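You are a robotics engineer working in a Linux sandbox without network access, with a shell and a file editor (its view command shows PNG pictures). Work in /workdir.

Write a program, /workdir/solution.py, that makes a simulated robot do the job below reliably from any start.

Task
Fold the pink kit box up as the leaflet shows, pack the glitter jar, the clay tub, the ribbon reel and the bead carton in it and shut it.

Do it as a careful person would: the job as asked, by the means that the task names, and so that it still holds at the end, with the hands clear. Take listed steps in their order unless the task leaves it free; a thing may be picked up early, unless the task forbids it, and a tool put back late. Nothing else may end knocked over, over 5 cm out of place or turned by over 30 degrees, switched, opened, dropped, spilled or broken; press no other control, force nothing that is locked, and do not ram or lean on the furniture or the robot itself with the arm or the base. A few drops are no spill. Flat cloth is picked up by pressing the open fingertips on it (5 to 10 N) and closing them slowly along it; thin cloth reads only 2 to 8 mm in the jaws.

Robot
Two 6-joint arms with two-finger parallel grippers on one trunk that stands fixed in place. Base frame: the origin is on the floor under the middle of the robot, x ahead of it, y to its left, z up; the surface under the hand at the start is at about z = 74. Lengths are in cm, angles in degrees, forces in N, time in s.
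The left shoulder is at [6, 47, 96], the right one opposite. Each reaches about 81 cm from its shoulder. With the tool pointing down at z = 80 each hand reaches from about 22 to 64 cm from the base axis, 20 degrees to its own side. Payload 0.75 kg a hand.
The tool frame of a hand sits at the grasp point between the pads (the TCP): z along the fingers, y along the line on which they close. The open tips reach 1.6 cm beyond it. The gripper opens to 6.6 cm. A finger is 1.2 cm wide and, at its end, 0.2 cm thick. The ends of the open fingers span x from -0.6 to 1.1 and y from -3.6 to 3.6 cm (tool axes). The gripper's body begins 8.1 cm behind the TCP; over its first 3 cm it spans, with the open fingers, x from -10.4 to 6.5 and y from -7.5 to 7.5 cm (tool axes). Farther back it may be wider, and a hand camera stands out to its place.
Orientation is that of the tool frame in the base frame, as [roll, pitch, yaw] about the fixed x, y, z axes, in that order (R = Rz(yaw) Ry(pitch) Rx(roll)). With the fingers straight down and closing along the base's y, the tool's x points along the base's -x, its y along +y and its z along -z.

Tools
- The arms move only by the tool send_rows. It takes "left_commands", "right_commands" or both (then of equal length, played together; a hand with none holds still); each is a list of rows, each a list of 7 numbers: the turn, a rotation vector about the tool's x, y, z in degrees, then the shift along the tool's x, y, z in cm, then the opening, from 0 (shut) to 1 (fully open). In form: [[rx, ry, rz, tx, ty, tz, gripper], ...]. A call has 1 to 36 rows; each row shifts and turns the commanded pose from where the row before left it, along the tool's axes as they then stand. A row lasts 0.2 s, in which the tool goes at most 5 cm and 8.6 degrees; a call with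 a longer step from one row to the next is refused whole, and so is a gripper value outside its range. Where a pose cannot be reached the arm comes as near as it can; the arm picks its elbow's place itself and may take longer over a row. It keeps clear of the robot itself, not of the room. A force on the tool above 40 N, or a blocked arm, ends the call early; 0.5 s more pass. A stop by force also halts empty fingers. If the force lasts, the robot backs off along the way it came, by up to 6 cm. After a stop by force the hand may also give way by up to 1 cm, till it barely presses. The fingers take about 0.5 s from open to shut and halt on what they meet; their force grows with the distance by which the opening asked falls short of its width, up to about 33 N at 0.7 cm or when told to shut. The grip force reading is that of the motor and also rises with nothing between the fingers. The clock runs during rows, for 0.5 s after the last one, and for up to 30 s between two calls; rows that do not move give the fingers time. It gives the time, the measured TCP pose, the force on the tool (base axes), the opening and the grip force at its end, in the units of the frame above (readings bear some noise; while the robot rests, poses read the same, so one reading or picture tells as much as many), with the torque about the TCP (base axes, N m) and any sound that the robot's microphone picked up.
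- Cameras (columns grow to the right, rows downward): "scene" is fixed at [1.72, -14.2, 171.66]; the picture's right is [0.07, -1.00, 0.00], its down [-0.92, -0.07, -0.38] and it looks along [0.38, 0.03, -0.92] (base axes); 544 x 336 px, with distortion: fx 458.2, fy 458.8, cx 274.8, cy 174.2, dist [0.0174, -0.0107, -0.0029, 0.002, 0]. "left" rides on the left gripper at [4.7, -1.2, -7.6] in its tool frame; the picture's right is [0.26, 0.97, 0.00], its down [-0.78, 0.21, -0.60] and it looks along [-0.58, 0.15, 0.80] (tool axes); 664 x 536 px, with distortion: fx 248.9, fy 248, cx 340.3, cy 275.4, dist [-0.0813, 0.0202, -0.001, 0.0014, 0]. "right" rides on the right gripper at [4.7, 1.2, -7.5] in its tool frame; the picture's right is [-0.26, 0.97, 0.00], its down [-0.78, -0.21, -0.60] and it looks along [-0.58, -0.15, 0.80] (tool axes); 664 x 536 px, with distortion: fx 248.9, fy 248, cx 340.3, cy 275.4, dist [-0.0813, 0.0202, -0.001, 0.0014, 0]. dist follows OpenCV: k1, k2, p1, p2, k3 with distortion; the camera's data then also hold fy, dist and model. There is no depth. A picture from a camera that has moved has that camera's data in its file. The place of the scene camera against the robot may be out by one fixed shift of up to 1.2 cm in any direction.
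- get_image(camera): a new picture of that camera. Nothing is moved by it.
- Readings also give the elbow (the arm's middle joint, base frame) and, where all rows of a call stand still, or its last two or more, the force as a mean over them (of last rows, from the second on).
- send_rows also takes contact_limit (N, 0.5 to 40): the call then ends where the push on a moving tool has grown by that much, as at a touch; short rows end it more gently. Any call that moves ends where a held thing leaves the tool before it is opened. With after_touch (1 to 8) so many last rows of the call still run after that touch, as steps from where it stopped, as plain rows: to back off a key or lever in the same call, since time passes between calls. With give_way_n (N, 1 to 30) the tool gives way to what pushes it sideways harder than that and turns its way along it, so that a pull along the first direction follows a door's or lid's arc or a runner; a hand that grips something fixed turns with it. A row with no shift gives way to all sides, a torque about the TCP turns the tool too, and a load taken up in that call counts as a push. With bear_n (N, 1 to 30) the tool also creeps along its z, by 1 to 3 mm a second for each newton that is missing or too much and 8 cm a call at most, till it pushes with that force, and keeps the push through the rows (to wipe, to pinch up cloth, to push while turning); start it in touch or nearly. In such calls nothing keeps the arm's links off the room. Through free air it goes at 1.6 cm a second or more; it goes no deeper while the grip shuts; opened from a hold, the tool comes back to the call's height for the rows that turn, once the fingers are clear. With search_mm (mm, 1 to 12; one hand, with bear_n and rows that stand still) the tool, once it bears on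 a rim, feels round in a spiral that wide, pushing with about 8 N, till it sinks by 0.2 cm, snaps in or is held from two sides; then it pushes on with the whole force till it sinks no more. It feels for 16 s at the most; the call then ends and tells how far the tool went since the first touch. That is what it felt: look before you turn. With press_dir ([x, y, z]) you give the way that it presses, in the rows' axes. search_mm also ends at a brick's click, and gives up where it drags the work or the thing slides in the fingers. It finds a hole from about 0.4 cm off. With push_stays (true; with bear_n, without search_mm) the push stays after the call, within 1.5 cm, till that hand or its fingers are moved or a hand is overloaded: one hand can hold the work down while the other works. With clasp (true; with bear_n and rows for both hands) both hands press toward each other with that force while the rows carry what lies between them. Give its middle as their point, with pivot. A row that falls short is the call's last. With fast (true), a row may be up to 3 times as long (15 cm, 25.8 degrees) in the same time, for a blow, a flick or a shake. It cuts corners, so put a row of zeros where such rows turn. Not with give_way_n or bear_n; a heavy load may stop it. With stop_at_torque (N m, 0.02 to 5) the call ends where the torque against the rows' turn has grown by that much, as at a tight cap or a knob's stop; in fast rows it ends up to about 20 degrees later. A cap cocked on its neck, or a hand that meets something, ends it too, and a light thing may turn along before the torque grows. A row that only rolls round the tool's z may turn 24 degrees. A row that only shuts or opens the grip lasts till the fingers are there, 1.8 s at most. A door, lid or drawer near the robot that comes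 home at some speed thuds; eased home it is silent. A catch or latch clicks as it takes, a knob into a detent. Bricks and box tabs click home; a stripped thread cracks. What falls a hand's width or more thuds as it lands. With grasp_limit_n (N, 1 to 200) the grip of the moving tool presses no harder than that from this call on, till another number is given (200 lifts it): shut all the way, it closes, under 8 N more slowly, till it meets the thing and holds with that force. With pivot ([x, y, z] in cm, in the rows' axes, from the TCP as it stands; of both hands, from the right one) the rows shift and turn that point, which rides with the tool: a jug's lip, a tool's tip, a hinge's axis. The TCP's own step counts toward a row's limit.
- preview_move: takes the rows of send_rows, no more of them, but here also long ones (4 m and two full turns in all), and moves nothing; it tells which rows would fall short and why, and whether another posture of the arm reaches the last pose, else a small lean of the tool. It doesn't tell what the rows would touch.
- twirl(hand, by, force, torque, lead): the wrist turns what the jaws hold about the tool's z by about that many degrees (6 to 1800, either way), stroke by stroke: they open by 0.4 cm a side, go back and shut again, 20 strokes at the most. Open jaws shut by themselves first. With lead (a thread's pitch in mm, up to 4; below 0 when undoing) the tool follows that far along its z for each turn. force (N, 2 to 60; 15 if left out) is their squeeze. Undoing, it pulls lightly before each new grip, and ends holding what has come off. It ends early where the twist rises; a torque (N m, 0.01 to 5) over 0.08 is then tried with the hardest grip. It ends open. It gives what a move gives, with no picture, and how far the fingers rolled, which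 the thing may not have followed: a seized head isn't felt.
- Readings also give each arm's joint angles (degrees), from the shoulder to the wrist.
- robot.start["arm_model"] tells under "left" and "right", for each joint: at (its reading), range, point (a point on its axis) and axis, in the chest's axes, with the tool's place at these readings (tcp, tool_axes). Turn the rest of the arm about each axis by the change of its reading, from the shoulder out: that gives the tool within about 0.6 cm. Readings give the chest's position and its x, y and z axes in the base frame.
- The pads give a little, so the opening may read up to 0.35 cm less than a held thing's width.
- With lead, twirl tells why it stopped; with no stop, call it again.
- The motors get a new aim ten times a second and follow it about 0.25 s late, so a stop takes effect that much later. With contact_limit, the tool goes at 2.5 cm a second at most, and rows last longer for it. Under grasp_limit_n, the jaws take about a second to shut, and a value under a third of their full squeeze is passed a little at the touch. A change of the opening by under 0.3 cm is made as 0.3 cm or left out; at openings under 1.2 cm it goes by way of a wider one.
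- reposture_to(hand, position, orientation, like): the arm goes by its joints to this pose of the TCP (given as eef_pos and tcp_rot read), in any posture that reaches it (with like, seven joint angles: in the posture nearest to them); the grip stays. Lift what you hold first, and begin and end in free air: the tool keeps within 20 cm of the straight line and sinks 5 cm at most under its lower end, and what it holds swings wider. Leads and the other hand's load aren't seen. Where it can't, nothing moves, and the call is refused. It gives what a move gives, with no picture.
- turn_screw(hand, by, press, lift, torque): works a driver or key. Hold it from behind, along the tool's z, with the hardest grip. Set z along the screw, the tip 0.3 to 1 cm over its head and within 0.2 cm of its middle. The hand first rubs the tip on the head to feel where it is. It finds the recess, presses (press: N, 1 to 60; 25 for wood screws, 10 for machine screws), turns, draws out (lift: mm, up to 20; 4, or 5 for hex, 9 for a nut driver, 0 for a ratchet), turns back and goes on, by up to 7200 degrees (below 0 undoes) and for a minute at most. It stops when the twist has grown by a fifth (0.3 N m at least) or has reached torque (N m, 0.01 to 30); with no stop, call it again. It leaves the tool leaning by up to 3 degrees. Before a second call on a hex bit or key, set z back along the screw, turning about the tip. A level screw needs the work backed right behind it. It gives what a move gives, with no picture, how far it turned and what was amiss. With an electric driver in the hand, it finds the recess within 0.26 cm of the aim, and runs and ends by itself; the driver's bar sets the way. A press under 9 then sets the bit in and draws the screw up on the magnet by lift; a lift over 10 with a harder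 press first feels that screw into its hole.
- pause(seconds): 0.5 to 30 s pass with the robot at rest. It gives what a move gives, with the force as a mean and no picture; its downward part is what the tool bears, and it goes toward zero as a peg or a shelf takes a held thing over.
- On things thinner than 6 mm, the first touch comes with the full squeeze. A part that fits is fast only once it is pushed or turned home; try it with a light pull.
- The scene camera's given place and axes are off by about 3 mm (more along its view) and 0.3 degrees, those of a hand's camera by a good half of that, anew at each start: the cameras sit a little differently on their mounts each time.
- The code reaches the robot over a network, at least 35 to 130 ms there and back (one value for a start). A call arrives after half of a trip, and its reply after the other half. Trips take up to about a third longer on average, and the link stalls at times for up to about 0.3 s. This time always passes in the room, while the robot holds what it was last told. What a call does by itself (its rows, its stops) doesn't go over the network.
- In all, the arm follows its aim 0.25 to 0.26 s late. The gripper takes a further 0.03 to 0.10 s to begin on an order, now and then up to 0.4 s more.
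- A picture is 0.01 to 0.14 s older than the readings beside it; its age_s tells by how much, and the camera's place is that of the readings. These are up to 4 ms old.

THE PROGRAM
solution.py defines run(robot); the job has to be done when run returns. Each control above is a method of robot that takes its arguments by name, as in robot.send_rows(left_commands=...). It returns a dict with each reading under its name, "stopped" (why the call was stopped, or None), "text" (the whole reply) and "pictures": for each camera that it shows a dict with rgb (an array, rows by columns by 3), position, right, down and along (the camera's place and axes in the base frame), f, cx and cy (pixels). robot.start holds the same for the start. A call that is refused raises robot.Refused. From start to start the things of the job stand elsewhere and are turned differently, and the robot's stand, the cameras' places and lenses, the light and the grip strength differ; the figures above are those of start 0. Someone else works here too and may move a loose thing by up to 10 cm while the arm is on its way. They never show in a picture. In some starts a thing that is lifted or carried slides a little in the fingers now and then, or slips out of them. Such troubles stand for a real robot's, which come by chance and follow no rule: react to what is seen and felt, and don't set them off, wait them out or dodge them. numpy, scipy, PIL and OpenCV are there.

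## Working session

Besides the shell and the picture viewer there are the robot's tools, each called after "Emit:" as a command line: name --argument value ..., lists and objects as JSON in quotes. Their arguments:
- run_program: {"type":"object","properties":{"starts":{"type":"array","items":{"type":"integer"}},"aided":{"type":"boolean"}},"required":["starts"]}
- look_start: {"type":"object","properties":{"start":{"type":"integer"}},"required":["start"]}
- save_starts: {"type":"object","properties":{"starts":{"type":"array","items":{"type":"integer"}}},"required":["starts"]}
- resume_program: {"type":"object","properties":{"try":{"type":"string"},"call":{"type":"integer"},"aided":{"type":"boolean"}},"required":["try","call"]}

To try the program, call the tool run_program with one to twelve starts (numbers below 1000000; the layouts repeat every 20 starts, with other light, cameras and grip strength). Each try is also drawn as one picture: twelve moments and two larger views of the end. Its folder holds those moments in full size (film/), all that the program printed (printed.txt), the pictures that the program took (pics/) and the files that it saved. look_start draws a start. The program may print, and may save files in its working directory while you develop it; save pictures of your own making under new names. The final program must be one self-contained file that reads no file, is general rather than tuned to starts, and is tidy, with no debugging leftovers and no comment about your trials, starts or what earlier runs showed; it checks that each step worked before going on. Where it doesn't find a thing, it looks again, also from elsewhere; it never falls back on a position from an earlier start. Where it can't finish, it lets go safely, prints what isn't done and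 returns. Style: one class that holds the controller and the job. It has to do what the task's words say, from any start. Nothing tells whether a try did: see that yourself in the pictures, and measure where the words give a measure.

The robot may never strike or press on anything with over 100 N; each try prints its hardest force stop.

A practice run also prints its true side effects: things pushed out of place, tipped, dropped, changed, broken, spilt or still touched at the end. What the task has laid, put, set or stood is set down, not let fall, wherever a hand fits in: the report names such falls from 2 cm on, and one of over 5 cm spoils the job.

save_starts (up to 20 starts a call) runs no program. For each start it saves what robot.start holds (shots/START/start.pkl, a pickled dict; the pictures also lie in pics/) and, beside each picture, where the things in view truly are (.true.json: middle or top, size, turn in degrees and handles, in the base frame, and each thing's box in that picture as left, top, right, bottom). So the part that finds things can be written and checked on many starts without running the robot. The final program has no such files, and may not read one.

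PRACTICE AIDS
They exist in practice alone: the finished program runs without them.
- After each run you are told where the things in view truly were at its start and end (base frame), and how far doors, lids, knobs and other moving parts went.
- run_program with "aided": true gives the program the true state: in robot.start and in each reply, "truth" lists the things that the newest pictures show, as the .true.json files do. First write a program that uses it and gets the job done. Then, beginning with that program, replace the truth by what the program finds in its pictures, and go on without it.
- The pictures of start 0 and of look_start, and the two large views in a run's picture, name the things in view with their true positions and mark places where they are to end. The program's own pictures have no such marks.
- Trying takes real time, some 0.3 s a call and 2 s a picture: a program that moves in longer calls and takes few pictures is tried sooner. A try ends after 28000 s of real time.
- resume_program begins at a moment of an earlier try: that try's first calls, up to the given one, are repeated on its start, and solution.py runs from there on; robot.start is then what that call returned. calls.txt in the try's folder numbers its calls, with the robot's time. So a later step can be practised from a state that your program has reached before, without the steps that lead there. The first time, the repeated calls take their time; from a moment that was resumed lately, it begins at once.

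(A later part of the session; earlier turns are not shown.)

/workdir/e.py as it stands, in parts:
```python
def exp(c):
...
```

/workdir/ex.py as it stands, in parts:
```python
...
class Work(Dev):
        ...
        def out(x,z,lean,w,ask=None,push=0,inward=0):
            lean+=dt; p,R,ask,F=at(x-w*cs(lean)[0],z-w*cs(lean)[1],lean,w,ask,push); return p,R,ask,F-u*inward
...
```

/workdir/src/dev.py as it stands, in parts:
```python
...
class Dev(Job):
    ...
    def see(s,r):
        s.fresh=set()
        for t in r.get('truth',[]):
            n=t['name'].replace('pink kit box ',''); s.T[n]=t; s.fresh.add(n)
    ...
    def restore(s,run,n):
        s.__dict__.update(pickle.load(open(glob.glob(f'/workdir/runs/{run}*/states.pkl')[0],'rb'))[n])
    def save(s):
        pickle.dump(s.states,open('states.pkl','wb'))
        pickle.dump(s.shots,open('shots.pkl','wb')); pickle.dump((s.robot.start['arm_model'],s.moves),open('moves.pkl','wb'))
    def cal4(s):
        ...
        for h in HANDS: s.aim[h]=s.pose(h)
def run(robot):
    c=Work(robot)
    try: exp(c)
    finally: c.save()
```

```bash
cd /workdir && ./lg 025 16 117 | grep -v option | cut -c1-230
```

```text
#16 t=22.4 r at [45.79 -22.58 75.73] err [-0.08 0.02 0. ] [0.1 0.2 0.2] F [1.0 1.3 17.0] w 5.68 2.2 ||| box [35.0 -13.8 74.2] yaw 0.0 tilt 0
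TRIAL down: got 0.1 outer 4.90 -0.01 inner -0.77 0.27 w 5.68 N 2.2 F [1. 1.3 17. ]
#17 t=23.2 r at [45.88 -22.55 75.76] err [-0.31 0.05 0.03] [-0.4 0.4 -0. ] F [-5.6 -3.1 12.2] w 4.87 1.0 ||| box [35.2 -13.7 74.2] yaw 0.0 tilt 0
TRIAL drawn: got 0.1 outer 4.37 0.02 inner -0.49 0.31 w 4.87 N 1.0 F [-5.6 -3.1 12.2]
#18 t=24.5 r at [45.91 -22.59 75.92] err [-0.08 0.01 0.04] [0.2 0.2 0.4] F [-1.3 -1.1 5.2] w 4.93 1.2 ||| box [35.2 -13.7 74.2] yaw 0.0 tilt 0
TRIAL tilted: got 0.2 outer 4.31 0.03 inner -0.58 0.64 w 4.93 N 1.2 F [-1.3 -1.1 5.2]
#19 t=25.8 r at [46.1 -22.57 75.88] err [-0.28 0.03 0.05] [-0.2 0.5 -0.3] F [-6.1 -4.5 9.4] w 4.09 0.0 ||| box [34.9 -13.7 74.2] yaw 0.0 tilt 0
TRIAL set: got 0.2 outer 4.37 0.03 inner 0.32 0.57 w 4.09 N 0.0 F [-6.1 -4.5 9.4]
#20 t=27.0 r at [45.83 -22.6 75.63] err [-0.03 -0. 0.05] [0.4 0.3 -0.4] F [7.6 2.7 10.2] w 4.06 0.0 ||| box [34.9 -13.7 74.2] yaw 0.0 tilt 0
TRIAL level: got 0.2 outer 4.32 0.04 inner 0.26 0.02 w 4.06 N 0.0 F [7.6 2.7 10.2]
#21 t=28.3 r at [45.72 -22.57 75.61] err [-0.19 0.03 0.04] [0. 0.2 0. ] F [-1.3 -1.9 13.3] w 3.86 18.9 ||| box [34.7 -13.8 74.2] yaw 0.0 tilt 0
TRIAL squeezed: got 0.0 outer 4.31 0.03 inner 0.45 -0.00 w 3.86 N 18.9 F [-1.3 -1.9 13.3]
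#22 t=29.5 r at [45.41 -22.62 75.98] err [0.03 -0.02 -0.03] [0.5 0.3 -0.6] F [6.1 3.0 6.5] w 3.86 19.5 ||LS=10 LBE=-1 | box [34.7 -13.7 74.2] yaw -1.0 tilt 0
TRIAL 11: got 10.0 outer 4.40 0.76 inner 0.61 0.05 w 3.86 N 19.5 F [6.1 3. 6.5]
#23 t=30.7 r at [44.95 -22.73 76.26] err [-0.08 -0.13 -0.09] [0.7 0.7 -1.2] F [5.1 1.7 8.3] w 3.86 19.3 ||LS=20 LBE=-2 | box [34.7 -13.6 74.2] yaw -1.0 tilt 0
TRIAL 22: got 20.3 outer 4.14 1.47 inner 0.54 0.07 w 3.86 N 19.3 F [5.1 1.7 8.3]
#24 t=31.9 r at [44.63 -22.77 76.56] err [-0. -0.17 -0.04] [1.4 0.9 -1.8] F [5.2 2.8 7.5] w 3.86 19.2 ||RBE=1 LS=30 LBE=-2 | box [34.8 -13.5 74.1] yaw -2.0 tilt 0
TRIAL 33: got 30.5 outer 3.98 2.23 inner 0.71 0.18 w 3.86 N 19.2 F [5.2 2.8 7.5]
#25 t=33.2 r at [44.22 -22.7 76.77] err [0.02 -0.1 0.02] [1.5 1.2 -1.3] F [2.3 1.2 16.1] w 3.84 18.9 ||RBE=1 LS=41 LBE=-3 | box [34.8 -13.5 74.2] yaw -2.0 tilt 0
TRIAL 44: got 40.8 outer 3.58 2.90 inner 0.76 0.29 w 3.84 N 18.9 F [2.3 1.2 16.1]
#26 t=36.8 r at [44.21 -22.7 76.77] err [0.01 -0.1 0.02] [1.4 1.1 -1.4] F [4.6 1.6 14.9] w 3.84 18.9 ||RBE=1 LS=41 LBE=-3 | box [34.8 -13.5 74.2] yaw -2.0 tilt 0
#27 t=38.2 r at [44.9 -22.78 76.27] err [-0.21 -0.18 -0.01] [-0.4 -0. 0.6] F [-2.2 -2.5 2.4] w 3.86 19.6 ||RBE=1 LS=18 LBE=-2 | box [34.4 -14.1 74.2] yaw 0.0 tilt 0
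#28 t=39.6 r at [45.45 -22.73 79.65] err [-0.01 -0.13 -0.25] [-0.2 -0. -0.1] F [-3.7 -1.2 0.9] w 4.96 0.1 ||RBE=1 LS=18 LBE=-1 | box [34.1 -14.1 74.2] yaw 0.0 tilt 0
LOOK started RBE=1 LS=18 LBE=-1 | box [34.1 -14.1 74.2] yaw 0.0 tilt 0
TRIAL fold from 17.7 to 71.7 d 1.7078917604075023
#29 t=41.6 r at [44.3 -14.38 81.05] err [-0.12 -0.28 -0.03] [0.1 -0.3 -0. ] F [0.6 0.6 2.4] w 6.55 0.1 ||RBE=1? LS=18 LBE=-1 | box [34.1 -14.1 74.2] yaw 0.0 tilt 0
#30 t=43.0 r at [44.42 -14.17 76.22] err [0. -0.07 -0.06] [-0.3 0.1 -0. ] F [-0.5 -0.4 1.2] w 6.55 0.1 ||RBE=1? LS=18 LBE=-1 | box [34.1 -14.1 74.2] yaw 0.0 tilt 0
#31 t=44.0 r at [44.45 -14.24 75.75] err [0.03 -0.14 0.02] [-0.5 -0. -0. ] F [-3.3 -1.8 22.9] w 6.44 0.0 ||RBE=1? LS=18 LBE=-1 | box [34.1 -14.1 74.2] yaw 0.0 tilt 0
#32 t=45.4 r at [44.4 -14.24 75.77] err [0.35 -0.14 0.02] [-0.2 -0.2 0.1] F [3.6 3.0 14.2] w 5.57 2.5 ||RBE=1? LS=18 LBE=-1 | box [34.3 -14.1 74.1] yaw -1.0 tilt 0
#33 t=46.8 r at [43.75 -14.29 76.48] err [0.4 -0.19 -0.06] [0.1 0.9 -0.8] F [6.6 2.9 11.9] w 5.29 1.2 ||RBE=1? LS=40 LBE=-1 | box [34.3 -14.0 74.1] yaw -1.0 tilt 0
#34 t=48.1 r at [42.86 -14.42 77. ] err [0.49 -0.32 0.01] [1.2 1.3 -2.6] F [5.2 2.8 11.6] w 4.98 0.2 ||RBE=1? LS=59 LBE=-1 | box [34.1 -14.0 74.1] yaw -1.0 tilt 0
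#35 t=49.4 r at [42.66 -14.43 77.08] err [0.56 -0.33 0.04] [1.5 1.2 -2.5] F [5.3 1.1 13.6] w 4.73 1.9 ||RBE=1? LS=62 LBE=-1 | box [33.9 -14.0 74.1] yaw -1.0 tilt 0
#36 t=53.0 r at [42.64 -14.44 77.08] err [0.55 -0.34 0.04] [1.5 1.2 -2.6] F [6.2 2.1 12.6] w 4.73 1.9 ||RBE=1? LS=63 LBE=-1 | box [33.9 -14.0 74.1] yaw -1.0 tilt 0
#37 t=55.6 r at [44.16 -14.29 80.57] err [-0.05 -0.19 -0.85] [-0.7 0.6 0.1] F [0.2 0.4 -2.9] w 6.47 0.1 ||RBE=1? LS=33 LBE=-1 | box [33.5 -14.1 74.2] yaw -1.0 tilt 0
LOOK folded RBE=1? LS=33 LBE=-1 | box [33.5 -14.1 74.2] yaw -1.0 tilt 0
TRIAL fold from 33.3 to 111.3 d 2.1981553775293814
#38 t=56.8 r at [43.81 -14.35 81.28] err [0.48 -0.08 0.21] [-0.4 -0.2 -0. ] F [0.4 0.8 1.2] w 6.47 0.1 ||RBE=1? LS=33 LBE=-1 | box [33.5 -14.1 74.2] yaw -1.0 tilt 0
#39 t=58.2 r at [43.32 -14.28 76.21] err [-0.01 -0.01 -0.07] [0.2 -0.2 -0.1] F [-0.7 -0.6 1.3] w 6.47 0.1 ||RBE=1? LS=33 LBE=-1 | box [33.5 -14.1 74.2] yaw -1.0 tilt 0
#40 t=59.2 r at [43.3 -14.34 75.73] err [-0.03 -0.07 0. ] [-0.2 0.1 -0.3] F [-5.0 -4.2 23.4] w 6.36 0.1 ||RBE=1? LS=33 LBE=-1 | box [33.5 -14.1 74.2] yaw -1.0 tilt 0
#41 t=60.8 r at [43.16 -14.36 75.75] err [0.27 -0.1 -0.01] [0.1 -0.1 -0.2] F [4.7 2.2 13.6] w 5.49 0.0 ||RBE=1? LS=33 LBE=-1 | box [33.6 -14.1 74.1] yaw -1.0 tilt 0
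#42 t=62.1 r at [42.39 -14.45 76.36] err [0.22 -0.2 -0.05] [0.6 0.9 -1.2] F [6.8 4.2 11.4] w 5.04 0.0 ||RBE=1? LS=53 LBE=-1 | box [33.4 -14.1 74.1] yaw -1.0 tilt 0
#43 t=63.5 r at [41.59 -14.53 76.6 ] err [0.31 -0.3 0.01] [1.1 1.1 -1.9] F [8.2 3.1 12.5] w 4.17 2.0 ||RBE=1? LS=73 LBE=-1 | box [33.2 -14.1 74.1] yaw -1.0 tilt 0
#44 t=65.0 r at [40.73 -14.55 76.41] err [0.33 -0.33 0.02] [1.7 1.4 -2.4] F [7.3 2.3 12.4] w 2.63 0.1 ||RBE=1? LS=98 LBE=-1 | box [33.1 -14.1 74.1] yaw -1.0 tilt 0
#45 t=65.8 r at [40.46 -14.55 76.33] err [0.28 -0.33 0.02] [1.6 1.1 -2.2] F [5.3 3.4 17.9] w 2.21 0.0 ||RBE=1? LS=105 LBE=-1 | box [33.1 -14.1 74.1] yaw -1.0 tilt 0
#46 t=69.4 r at [40.44 -14.54 76.33] err [0.25 -0.33 0.03] [1.4 0.9 -2.2] F [5.6 3.2 18.2] w 2.21 0.0 ||RBE=1? LS=105 LBE=-1 | box [33.0 -14.1 74.1] yaw -1.0 tilt 0
#47 t=71.8 r at [42.81 -14.34 80.87] err [-0.3 -0.07 -0.55] [-0.5 0.5 0.2] F [1.3 0.0 -3.2] w 6.5 0.2 ||RBE=1? LS=58 LBE=-1 | box [32.5 -14.1 74.2] yaw -1.0 tilt 0
LOOK folded RBE=1? LS=58 LBE=-1 | box [32.5 -14.1 74.2] yaw -1.0 tilt 0
TRIAL fold from 58.5 to 141 d 3.5656354484779564
#48 t=73.0 r at [40.92 -14.25 81.25] err [-0.05 -0. 0.17] [0.1 -0.3 0.2] F [-0.2 0.3 1.6] w 6.5 0.0 ||RBE=1? LS=58 LBE=-1 | box [32.5 -14.1 74.2] yaw -1.0 tilt 0
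#49 t=74.3 r at [40.97 -14.2 76.2 ] err [0.01 0.05 -0.07] [0.1 0.1 -0.1] F [0.6 0.6 0.9] w 6.5 0.2 ||RBE=1? LS=58 LBE=-1 | box [32.5 -14.1 74.2] yaw -1.0 tilt 0
#50 t=75.3 r at [40.87 -14.34 75.72] err [-0.09 -0.09 -0.01] [-0.5 -0.2 0.1] F [-7.3 -6.6 23.1] w 6.44 0.0 ||RBE=1? LS=58 LBE=-1 | box [32.5 -14.1 74.2] yaw -1.0 tilt 0
#51 t=77.1 r at [40.74 -14.37 75.75] err [0.31 -0.13 0. ] [0.1 -0.3 -0.1] F [5.9 3.2 12.9] w 5.32 0.2 ||RBE=1? LS=58 LBE=-1 | box [32.7 -14.1 74.1] yaw -1.0 tilt 0
#52 t=78.5 r at [39.83 -14.49 76.3 ] err [0.21 -0.27 -0.06] [0.7 1.1 -1.7] F [7.2 4.5 11.3] w 4.68 0.0 ||RBE=1? LS=81 LBE=-1 | box [32.5 -14.2 74.1] yaw -1.0 tilt 0
#53 t=79.9 r at [38.71 -14.52 76.58] err [0.13 -0.31 -0.01] [1.5 1.5 -3. ] F [6.4 3.6 12.7] w 3.61 0.1 ||RBE=1 LS=106 LBE=-1 | box [32.4 -14.2 74.1] yaw -1.0 tilt 0
#54 t=81.3 r at [38.25 -14.51 76.5 ] err [0.33 -0.32 0.1 ] [1.5 1.1 -2.7] F [4.0 0.7 22.2] w 2.83 0.5 ||RBE=1 LS=123 LBE=-1 | box [32.4 -14.2 74.1] yaw -1.0 tilt 0
#55 t=82.3 r at [38.12 -14.48 76.37] err [0.36 -0.29 0.08] [1.3 1.1 -2.6] F [4.9 2.0 20.5] w 2.44 0.1 ||RBE=1 LS=134 LBE=-1 | box [32.4 -14.2 74.1] yaw -1.0 tilt 0
#56 t=92.8 r at [38.07 -14.49 76.36] err [0.31 -0.3 0.07] [1.2 1. -2.4] F [5.8 1.5 21.0] w 2.41 0.1 ||RBE=1 LS=134 LFE=-1 LBE=-1 | box [32.4 -14.2 74.1] yaw -1.0 tilt 0
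#57 t=95.6 r at [40.34 -14.3 80.83] err [-0.4 -0.05 -0.59] [-0.7 0.6 0.2] F [0.2 0.0 -3.2] w 6.52 0.0 ||RBE=1? LS=80 LFE=-1 LBE=-1 | box [31.9 -14.1 74.2] yaw -1.0 tilt 0
LOOK folded RBE=1? LS=80 LFE=-1 LBE=-1 | box [31.9 -14.1 74.2] yaw -1.0 tilt 0
#58 PIC right f+ RBE=1? LS=80 LFE=-1 LBE=-1 | box [31.9 -14.1 74.2] yaw -1.0 tilt 0
LOOK RBE=1? LS=80 LFE=-1 LBE=-1 | box [31.9 -14.1 74.2] yaw -1.0 tilt 0
#59 t=97.1 r at [41.78 -18.17 81.74] err [-0.06 0.1 0.11] [-0.1 0.1 -0. ] F [1.1 0.8 1.8] w 5.04 0.1 ||RBE=1? LS=80 LFE=-1 LBE=-1 | box [31.9 -14.1 74.2] yaw -1.0 tilt 0
#60 t=98.4 r at [41. -18.13 77.57] err [-0.1 0.13 -0.03] [-0. 0. 0.1] F [0.4 0.3 1.9] w 3.25 0.1 ||RBE=1 LS=80 LFE=-1 LBE=-1 | box [31.9 -14.1 74.2] yaw -1.0 tilt 0
#61 t=99.3 r at [41.09 -18.19 77.5 ] err [-0.02 0.08 -0.1 ] [0.4 0. 0.2] F [1.0 1.6 1.1] w 0.87 0.0 ||RBE=1 LS=80 LFE=-1 LBE=-1 | box [31.9 -14.1 74.2] yaw -1.0 tilt 0
clamped 0.87
#62 t=101.2 r at [47.67 -19.11 77.53] err [-0.27 0.37 0.02] [-0.1 0.5 0.1] F [-7.4 -3.1 5.4] w 0.22 20.7 ||RBE=1? LS=78 LFE=-1 LBE=-1 | box [39.2 -13.6 74.1] yaw -10.0 tilt 0
#63 t=102.0 r at [47.8 -19.12 77.5 ] err [-0.14 0.36 -0.01] [0.1 0.4 -0.1] F [3.0 3.4 5.2] w 0.22 20.1 ||RBE=1? LS=78 LFE=-1 LBE=-1 | box [39.3 -13.6 74.1] yaw -10.0 tilt 0
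#64 t=102.8 r at [47.94 -19.13 77.51] err [0. 0.34 0.01] [0.4 0. -0.3] F [3.9 4.9 4.3] w 0.22 20.6 ||RBE=1? LS=78 LFE=-1 LBE=-1 | box [39.5 -13.6 74.2] yaw -10.0 tilt 0
#65 t=103.6 r at [47.95 -19.14 77.51] err [0.01 0.33 0.01] [0.4 0. -0.3] F [5.2 4.7 5.0] w 0.22 20.6 ||RBE=1? LS=78 LFE=-1 LBE=-1 | box [39.5 -13.6 74.1] yaw -11.0 tilt 0
#66 t=105.4 r at [47.94 -19.09 77.51] err [0. 0.38 0.01] [0.6 0.1 -0.3] F [3.5 2.3 -0.2] w 2.52 0.1 ||RBE=1? LS=79 LFE=-1 LBE=-1 | box [39.5 -13.6 74.2] yaw -11.0 tilt 0
#67 t=106.4 r at [48.19 -20.33 81.54] err [0.26 -0.86 -0.96] [-0.8 0.5 -0.6] F [0.2 0.3 -3.8] w 2.52 0.1 ||LS=79 LFE=-1 LBE=-1 | box [39.5 -13.6 74.2] yaw -11.0 tilt 0
LOOK placed LS=79 LFE=-1 LBE=-1 | box [39.5 -13.6 74.2] yaw -11.0 tilt 0
#68 t=108.4 r at [30.79 -3.26 77.79] err [0.3 -0.37 -0.11] [-0.4 -0.4 0.3] F [-3.2 -5.2 2.2] w 5.6 0.1 ||LS=79 LFE=-1 LBE=-1? | box [39.5 -13.6 74.2] yaw -11.0 tilt 0
#69 t=109.4 r at [30.95 -3.04 76.36] err [0.46 -0.16 0.07] [0. -0.6 -0.3] F [-2.4 -4.3 1.6] w 5.6 0.1 ||LS=79 LFE=-1 LBE=-1? | box [39.5 -13.6 74.2] yaw -11.0 tilt 0
#70 t=110.2 r at [30.79 -3.17 75.67] err [0.28 -0.28 -0.05] [-0.4 -0.3 -0. ] F [-3.9 -7.9 14.6] w 5.6 0.0 ||LS=79 LFE=-1 LBE=-1? | box [39.5 -13.6 74.2] yaw -11.0 tilt 0
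TRIAL down: got 0.0 outer 4.61 -0.07 inner -0.98 0.22 w 5.6 N 0.0 F [-3.9 -7.9 14.6]
#71 t=111.5 r at [30.78 -3.06 75.7 ] err [0.3 -0.18 -0.03] [-0.1 -0.1 0.1] F [-0.5 -0.1 13.0] w 5.07 12.3 ||LS=79 LFE=-1 LBE=-1? | box [39.5 -13.6 74.2] yaw -11.0 tilt 0
TRIAL drawn: got -0.0 outer 4.36 -0.04 inner -0.70 0.24 w 5.07 N 12.3 F [-0.5 -0.1 13. ]
#72 t=112.8 r at [31.09 -3.2 75.89] err [0.4 -0.27 -0.01] [-0.2 -0.6 0.1] F [-0.2 3.4 4.9] w 5.29 0.5 ||LS=79 LFE=-1 LBE=-1? | box [39.8 -13.7 74.2] yaw -11.0 tilt 0
TRIAL tilted: got -0.0 outer 4.32 -0.05 inner -0.93 0.65 w 5.29 N 0.5 F [-0.2 3.4 4.9]
#73 t=113.6 r at [31.27 -3.37 75.86] err [1.06 -0.55 0.02] [-0.3 -0.9 -0.2] F [1.1 3.8 5.1] w 4.12 0.1 ||LS=79 LFE=-1 LBE=-1? | box [40.4 -14.0 74.2] yaw -13.0 tilt 0
TRIAL set: got -0.0 outer 4.46 -0.01 inner 0.38 0.55 w 4.12 N 0.1 F [1.1 3.8 5.1]
#74 t=114.9 r at [31.83 -3.23 75.8 ] err [0.26 -0.14 0.22] [-0.6 -1.4 0.2] F [-9.6 -6.9 21.4] w 4.14 0.6 ||RS=3 LS=79 LFE=-1 LBE=-1? | box [40.6 -14.0 74.2] yaw -13.0 tilt 0
TRIAL level: got 2.8 outer 4.37 0.17 inner 0.23 0.23 w 4.14 N 0.6 F [-9.6 -6.9 21.4]
#75 t=116.1 r at [31.88 -3.23 75.84] err [0.11 -0.09 0.26] [-0.4 -0.6 -0. ] F [-5.5 -6.3 19.6] w 4.09 18.9 ||RS=4 LS=79 LFE=-1 LBE=-1? | box [40.5 -14.0 74.2] yaw -13.0 tilt 0
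TRIAL squeezed: got 3.6 outer 4.22 0.24 inner 0.13 0.23 w 4.09 N 18.9 F [-5.5 -6.3 19.6]
#76 t=117.5 r at [32.03 -3.21 76.1 ] err [-0.09 -0. 0.09] [-1.4 -4.2 0. ] F [1.9 3.2 4.1] w 3.86 11.1 ['stopped in row 3 (right hand): the force on the tool passed its limit at 40 N (the readings are from after the stop); the comm
TRIAL 11: got 8.8 outer 4.37 0.73 inner 0.55 0.28 w 3.86 N 11.1 F [1.9 3.2 4.1]
#77 t=118.8 r at [32.6 -3.34 76.51] err [0.13 -0.07 0.16] [-1. -1.9 0.4] F [-8.7 -6.3 19.0] w 3.84 19.3 ||RS=22 RFE=-2 LS=79 LFE=-1 LBE=-1? | box [40.7 -14.0 74.2] yaw -14.0 tilt 0
TRIAL 22: got 21.9 outer 4.14 1.66 inner 0.53 0.35 w 3.84 N 19.3 F [-8.7 -6.3 19. ]
#78 t=120.2 r at [32.93 -3.44 76.37] err [0.07 -0.1 -0.22] [-1.7 -6.8 1. ] F [4.5 4.9 3.9] w 3.22 0.0 ['stopped in row 2 (right hand): the held thing left the tool; the commanded pose is now the measured one'] ||RS=4 LS=79 LFE=-1 
TRIAL 33: got 3.5 outer 3.42 1.64 inner 0.53 0.23 w 3.22 N 0.0 F [4.5 4.9 3.9]
#79 t=121.7 r at [33.65 -3.6 76.48] err [0.36 -0.17 -0.27] [-1.5 -3.5 1.5] F [-7.7 -2.2 20.0] w 3.05 0.1 ||RS=4 RFE=2 LS=79 LFE=-1 LBE=-1? | box [40.7 -13.9 74.2] yaw -13.0 tilt 0
TRIAL 44: got 3.5 outer 2.73 2.25 inner 0.41 0.28 w 3.05 N 0.1 F [-7.7 -2.2 20. ]
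#80 t=125.3 r at [33.66 -3.6 76.48] err [0.37 -0.17 -0.27] [-1.5 -3.4 1.5] F [-6.9 -1.4 18.7] w 3.02 0.1 ||RS=4 RFE=2 LS=79 LFE=-1 LBE=-1? | box [40.8 -13.9 74.2] yaw -13.0 tilt 0
#81 t=126.7 r at [32.8 -3.4 76.23] err [0.41 -0.15 -0.06] [0.3 -1. 0.4] F [4.2 6.7 3.5] w 3.25 0.0 ||RS=4 LS=79 LFE=-1 LBE=-1? | box [40.8 -13.9 74.2] yaw -13.0 tilt 0
#82 t=128.1 r at [32.12 -3.61 79.3 ] err [0.08 -0.42 -0.61] [-0.6 -0.2 0.3] F [4.8 6.9 -3.0] w 5.04 0.1 ||RS=4 RFE=-2 LS=79 LFE=-1 LBE=-1? | box [41.4 -14.3 76.2] yaw -12.0 tilt 6
LOOK started RS=4 RFE=-2 LS=79 LFE=-1 LBE=-1? | box [41.4 -14.3 76.2] yaw -12.0 tilt 6
TRIAL fold from 3.7 to 51.699999999999996 d 1.5397207153545285
#83 t=130.1 r at [31.52 -12.87 81.24] err [0.38 -0.75 0.16] [0. -0.7 -0.1] F [0.1 0.6 2.3] w 6.61 0.2 ||RS=4 RFE=1 LS=79 LFE=-1? LBE=-1 | box [41.8 -14.2 74.2] yaw -14.0 tilt 0
#84 t=131.5 r at [31.16 -12.5 76. ] err [0.02 -0.38 -0.27] [-0.2 -0. -0.2] F [-1.4 -2.2 2.4] w 6.61 0.0 ||RS=4 RFE=1 LS=79 LFE=-1? LBE=-1? | box [41.8 -14.2 74.2] yaw -14.0 tilt 0
#85 t=132.5 r at [31.18 -12.55 75.7 ] err [0.04 -0.43 -0.02] [-0.4 0.2 -0.1] F [-2.0 -3.4 23.8] w 6.58 0.1 ||RS=4 RFE=1 LS=79 LFE=-1? LBE=-1? | box [41.8 -14.2 74.2] yaw -14.0 tilt 0
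#86 t=133.6 r at [31.08 -12.46 75.69] err [-0.34 -0.28 -0.06] [-0.7 0.2 0.2] F [-8.4 -5.3 24.5] w 5.66 0.0 ||RS=4 RFE=1 LS=79 LFE=-1? LBE=-1? | box [41.5 -14.1 74.1] yaw -13.0 tilt 0
#87 t=135.0 r at [31.75 -12.54 76.47] err [-0.34 -0.22 -0.14] [-1.7 -1.4 0.6] F [-11.8 -5.8 25.3] w 5.35 0.0 ||RS=21 RFE=1 LS=79 LFE=-1? LBE=-1 | box [41.6 -14.1 74.1] yaw -13.0 tilt 0
#88 t=136.4 r at [32.66 -12.77 76.99] err [-0.4 -0.24 -0.17] [-2.2 -2.4 3. ] F [-12.6 -4.7 28.4] w 5.04 0.1 ||RS=5 RFE=1 LS=79 LFE=-1? LBE=-1 | box [41.6 -14.1 74.1] yaw -13.0 tilt 0
#89 t=140.0 r at [32.71 -12.78 76.99] err [-0.35 -0.25 -0.17] [-2.1 -2.3 3.2] F [-12.4 -4.4 28.1] w 5.04 0.0 ||RS=5 RFE=1 LS=79 LFE=-1? LBE=-1 | box [41.6 -14.0 74.1] yaw -13.0 tilt 0
#90 t=142.4 r at [31.71 -12.04 81.16] err [0.36 0.12 -0.25] [0.3 -0.2 0.2] F [3.8 3.8 -2.3] w 6.47 0.1 ||RS=5 RFE=1 LS=79 LFE=-1? LBE=-1 | box [42.1 -14.0 74.2] yaw -13.0 tilt 0
LOOK folded RS=5 RFE=1 LS=79 LFE=-1? LBE=-1 | box [42.1 -14.0 74.2] yaw -13.0 tilt 0
TRIAL fold from 5.1 to 53.1 d 1.5445206504674633
#91 t=143.8 r at [32.02 -11.75 81.05] err [0.14 -0.1 -0.02] [-0.4 -0. -0.1] F [-0.2 0.3 1.4] w 6.47 0.1 ||RS=5 RFE=1 LS=79 LFE=-1? LBE=-1 | box [42.1 -14.0 74.2] yaw -13.0 tilt 0
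#92 t=145.2 r at [31.81 -11.77 76.33] err [-0.07 -0.13 0.05] [-0.3 0.1 0.1] F [0.4 0.4 1.6] w 6.47 0.1 ||RS=5 RFE=1 LS=79 LFE=-1? LBE=-1? | box [42.1 -14.0 74.2] yaw -13.0 tilt 0
#93 t=146.2 r at [31.74 -11.9 75.7 ] err [-0.14 -0.26 -0.02] [-0.2 0.3 0.1] F [-0.6 -1.8 21.8] w 6.47 0.2 ||RS=5 RFE=1 LS=79 LFE=-1? LBE=-1? | box [42.1 -14.0 74.2] yaw -13.0 tilt 0
#94 t=147.7 r at [31.89 -11.93 75.69] err [-0.29 -0.22 -0.06] [-0.3 0.3 0.1] F [-6.7 -5.9 23.1] w 5.74 2.1 ||RS=5 RFE=1 LS=79 LFE=-1? LBE=-1? | box [42.0 -13.9 74.1] yaw -13.0 tilt 0
#95 t=149.0 r at [32.48 -12.02 76.46] err [-0.36 -0.16 -0.14] [-1.6 -1.5 0.7] F [-10.2 -6.1 25.9] w 5.57 4.9 ||RS=26 RFE=1 LS=79 LFE=-1? LBE=-1 | box [42.0 -13.9 74.1] yaw -13.0 tilt 0
#96 t=150.4 r at [33.37 -12.21 77.05] err [-0.44 -0.12 -0.09] [-2.3 -2.6 1.9] F [-13.7 -6.9 32.2] w 5.29 1.6 ||RS=48 RFE=1 LS=79 LFE=-1? LBE=-1 | box [42.0 -13.9 74.1] yaw -13.0 tilt 0
#97 t=154.0 r at [33.42 -12.2 77.05] err [-0.39 -0.11 -0.09] [-2.2 -2.5 2. ] F [-12.6 -5.2 30.9] w 5.29 1.5 ||RS=48 RFE=1 LS=79 LFE=-1? LBE=-1 | box [42.1 -13.9 74.1] yaw -13.0 tilt 0
#98 t=156.4 r at [32.08 -11.48 81.35] err [-0.02 0.21 -0.06] [0.6 -0.1 -0. ] F [2.5 5.1 -2.8] w 6.47 0.1 ||RS=23 RFE=1 LS=79 LFE=-1? LBE=-1 | box [42.5 -13.8 74.2] yaw -13.0 tilt 0
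LOOK folded RS=23 RFE=1 LS=79 LFE=-1? LBE=-1 | box [42.5 -13.8 74.2] yaw -13.0 tilt 0
TRIAL fold from 23.4 to 77.4 d 1.8513544545700276
#99 t=157.6 r at [32.55 -11.68 81.38] err [-0.03 -0.17 0.31] [0.4 0.1 -0.1] F [0.0 0.8 1.4] w 6.47 0.1 ||RS=23 RFE=1 LS=79 LFE=-1? LBE=-1 | box [42.5 -13.8 74.2] yaw -13.0 tilt 0
#100 t=159.0 r at [32.66 -11.44 76.01] err [0.08 0.07 -0.26] [0. -0.2 0. ] F [0.6 0.3 2.6] w 6.47 0.1 ||RS=23 RFE=1 LS=79 LFE=-1? LBE=-1 | box [42.5 -13.8 74.2] yaw -13.0 tilt 0
#101 t=159.9 r at [32.58 -11.52 75.71] err [-0.01 -0.01 -0.01] [0. 0.2 -0.1] F [0.6 1.1 24.5] w 6.44 0.0 ||RS=23 RFE=1 LS=79 LFE=-1? LBE=-1 | box [42.5 -13.8 74.2] yaw -13.0 tilt 0
#102 t=161.3 r at [32.63 -11.51 75.71] err [-0.34 0.08 -0.04] [-0.2 0.2 0. ] F [-7.3 -5.9 25.1] w 5.6 0.0 ||RS=23 RFE=1 LS=79 LFE=-1? LBE=-1 | box [42.3 -13.7 74.1] yaw -13.0 tilt 0
#103 t=162.7 r at [33.29 -11.65 76.41] err [-0.37 0.11 -0.08] [-1.3 -1.1 0.8] F [-10.7 -5.8 26.8] w 5.18 0.1 ||RS=45 RFE=1 LS=79 LFE=-1? LBE=-1 | box [42.3 -13.7 74.1] yaw -13.0 tilt 0
#104 t=164.1 r at [34.09 -11.86 76.85] err [-0.51 0.11 -0.06] [-2.1 -2.3 2.2] F [-13.3 -4.7 30.0] w 4.76 0.8 ||RS=65 RFE=1 LS=79 LFE=-1? LBE=-1 | box [42.3 -13.7 74.1] yaw -13.0 tilt 0
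#105 t=164.9 r at [34.42 -11.92 76.87] err [-0.44 0.12 -0.08] [-2.1 -2.3 2.7] F [-12.1 -4.8 30.8] w 4.45 0.1 ||RS=74 RFE=1 LS=79 LFE=-1? LBE=-1 | box [42.3 -13.7 74.1] yaw -13.0 tilt 0
#106 t=168.5 r at [34.46 -11.92 76.87] err [-0.41 0.12 -0.08] [-1.9 -2.2 2.8] F [-12.8 -5.2 31.2] w 4.45 0.1 ||RS=74 RFE=1 LS=79 LFE=-1? LBE=-1 | box [42.4 -13.7 74.1] yaw -13.0 tilt 0
#107 t=171.1 r at [32.78 -11.21 81.26] err [-0.02 0.35 -0.15] [0.6 -0.2 0.3] F [4.0 4.8 -2.8] w 6.5 0.1 ||RS=40 RFE=1 LS=79 LFE=-1? LBE=-1 | box [43.1 -13.7 74.1] yaw -13.0 tilt 0
LOOK folded RS=40 RFE=1 LS=79 LFE=-1? LBE=-1 | box [43.1 -13.7 74.1] yaw -13.0 tilt 0
TRIAL fold from 40.0 to 112.0 d 2.4987214200804284
#108 t=172.3 r at [33.69 -11.42 80.96] err [-0.13 0.14 -0.11] [-0.1 0.2 0.2] F [0.8 1.2 2.7] w 6.5 0.0 ||RS=40 RFE=1 LS=79 LFE=-1? LBE=-1 | box [43.1 -13.7 74.1] yaw -13.0 tilt 0
#109 t=173.7 r at [34.05 -11.87 76.03] err [0.24 -0.31 -0.24] [-0.1 0.2 -0.5] F [0.7 1.4 2.5] w 6.5 0.0 ||RS=40 RFE=1 LS=79 LFE=-1? LBE=-1 | box [43.1 -13.7 74.1] yaw -13.0 tilt 0
#110 t=174.6 r at [33.98 -11.96 75.7 ] err [0.17 -0.4 -0.02] [-0.3 0.3 -0.6] F [-0.5 -3.3 20.4] w 6.47 0.0 ||RS=40 RFE=1 LS=79 LFE=-1? LBE=-1 | box [43.1 -13.7 74.1] yaw -13.0 tilt 0
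#111 t=176.8 r at [34.07 -11.95 75.7 ] err [-0.2 -0.29 -0.05] [-0.3 0.2 -0.3] F [-4.0 -3.0 20.9] w 5.29 2.0 ||RS=44 RFE=1 LS=79 LFE=-1? LBE=-1 | box [42.9 -13.6 74.1] yaw -13.0 tilt 0
#112 t=178.1 r at [34.71 -12.05 76.25] err [-0.28 -0.22 -0.08] [-1.2 -0.6 0.1] F [-9.9 -7.1 27.0] w 4.73 0.0 ||RS=65 RFE=1 LS=79 LFE=-1? LBE=-1 | box [42.9 -13.6 74.1] yaw -13.0 tilt 0
#113 t=179.5 r at [35.53 -12.24 76.36] err [-0.33 -0.21 -0.08] [-2.1 -1.3 0.8] F [-11.6 -6.4 25.4] w 3.58 0.3 ||RS=88 RFE=1 LS=79 LFE=-1? LBE=-1 | box [42.9 -13.6 74.1] yaw -13.0 tilt 0
#114 t=180.9 r at [36.36 -12.45 76.37] err [-0.43 -0.2 0.02] [-2.4 -2.1 2.3] F [-13.3 -6.5 30.9] w 2.6 0.0 ||RS=109 RFE=1 LS=79 LFE=-1 LBE=-1 | box [42.9 -13.6 74.1] yaw -13.0 tilt 0
#115 t=184.5 r at [36.41 -12.45 76.36] err [-0.38 -0.21 0. ] [-2.3 -1.8 2.3] F [-14.7 -7.5 31.1] w 2.58 0.0 ||RS=109 RFE=1 LS=79 LFE=-1 LBE=-1 | box [42.9 -13.6 74.1] yaw -13.0 tilt 0
#116 t=186.7 r at [34.14 -11.4 81.33] err [0.11 0.21 -0.08] [0.3 -0.1 0.1] F [3.2 4.0 -3.0] w 6.5 0.1 ||RS=61 RFE=1 LS=78 LFE=-1? LBE=-1 | box [43.9 -13.4 74.2] yaw -13.0 tilt 0
LOOK folded RS=61 RFE=1 LS=78 LFE=-1? LBE=-1 | box [43.9 -13.4 74.2] yaw -13.0 tilt 0
#117 PIC right f- RS=61 RFE=1 LS=78 LFE=-1? LBE=-1 | box [43.9 -13.4 74.2] yaw -13.0 tilt 0
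```

```bash
cd /workdir && python3 - <<'P'
s=open('src/dev.py').read()
s=s[:s.index('def run(robot)')]+'''FROM=None
def run(robot):
    if FROM:
        c=Work.__new__(Work); c.restore(*FROM); c.robot=robot; c.reading=robot.start; c.shots=[]; c.moves=[]; c.states={}; c.see(robot.start)
    else: c=Work(robot)
    try: exp(c)
    finally: c.save()
'''
s=s.replace("pickle.dump((s.robot.start['arm_model'],s.moves),open('moves.pkl','wb'))","pickle.dump((s.model,s.moves),open('moves.pkl','wb'))")
open('src/dev.py','w').write(s)
P
cat > lg <<'E'
#!/usr/bin/env python3
# lg RUN            -> summary lines ; lg RUN a b -> calls a..b
import sys,re,glob
d=sorted(glob.glob(f'/workdir/runs/{sys.argv[1]}*'))[-1]
L=open(d+'/log.txt').read().split('\n'); out=[]
for l in L:
    if l.startswith('      ') and out: out[-1]+=' ||'+l.strip()
    else: out.append(l)
n=0; last=''
for l in out:
    m=re.match(r'#(\d+)',l)
    if m: n=int(m.group(1))
    l=re.sub(r'\[ ','[',re.sub(r' +',' ',l)).replace(', ',' ')
    l=re.sub(r' ?\b[A-Z]{2,3}=-?[012]\b\??','',l).replace(' 74.2]',']').replace(' 74.1]',']').replace(' tilt 0','').replace('| box ','')
    if len(sys.argv)>2:
        if int(sys.argv[2])<=n<=int(sys.argv[3]) and 'option' not in l:
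            if '||' in l:
                a,b=l.split('||',1)
                if b==last: l=a
                last=b
            print(l[:230])
    elif re.search('TRIAL|LOOK|stopped|reach|short',l): print(n,l[:200] if not m else l[:6]+l[l.find(' w '):][:170])
E
chmod +x lg; ./lg 025 | tail -8; cat runs/025*/calls.txt | sed -n '57,68p'
```

```text
82 TRIAL fold from 3.7 to 51.699999999999996 d 1.5397207153545285
90 LOOK folded RS=5 LS=79 [42.1 -14.0] yaw -13.0
90 TRIAL fold from 5.1 to 53.1 d 1.5445206504674633
98 LOOK folded RS=23 LS=79 [42.5 -13.8] yaw -13.0
98 TRIAL fold from 23.4 to 77.4 d 1.8513544545700276
107 LOOK folded RS=40 LS=79 [43.1 -13.7] yaw -13.0
107 TRIAL fold from 40.0 to 112.0 d 2.4987214200804284
116 LOOK folded RS=61 LS=78 [43.9 -13.4] yaw -13.0
57 95.6 s send_rows
58 95.7 s get_image
59 97.1 s send_rows
60 98.4 s send_rows
61 99.3 s send_rows
62 101.2 s send_rows
63 102.0 s send_rows
64 102.8 s send_rows
65 103.6 s send_rows
66 105.4 s send_rows
67 106.4 s send_rows
68 108.4 s send_rows
```

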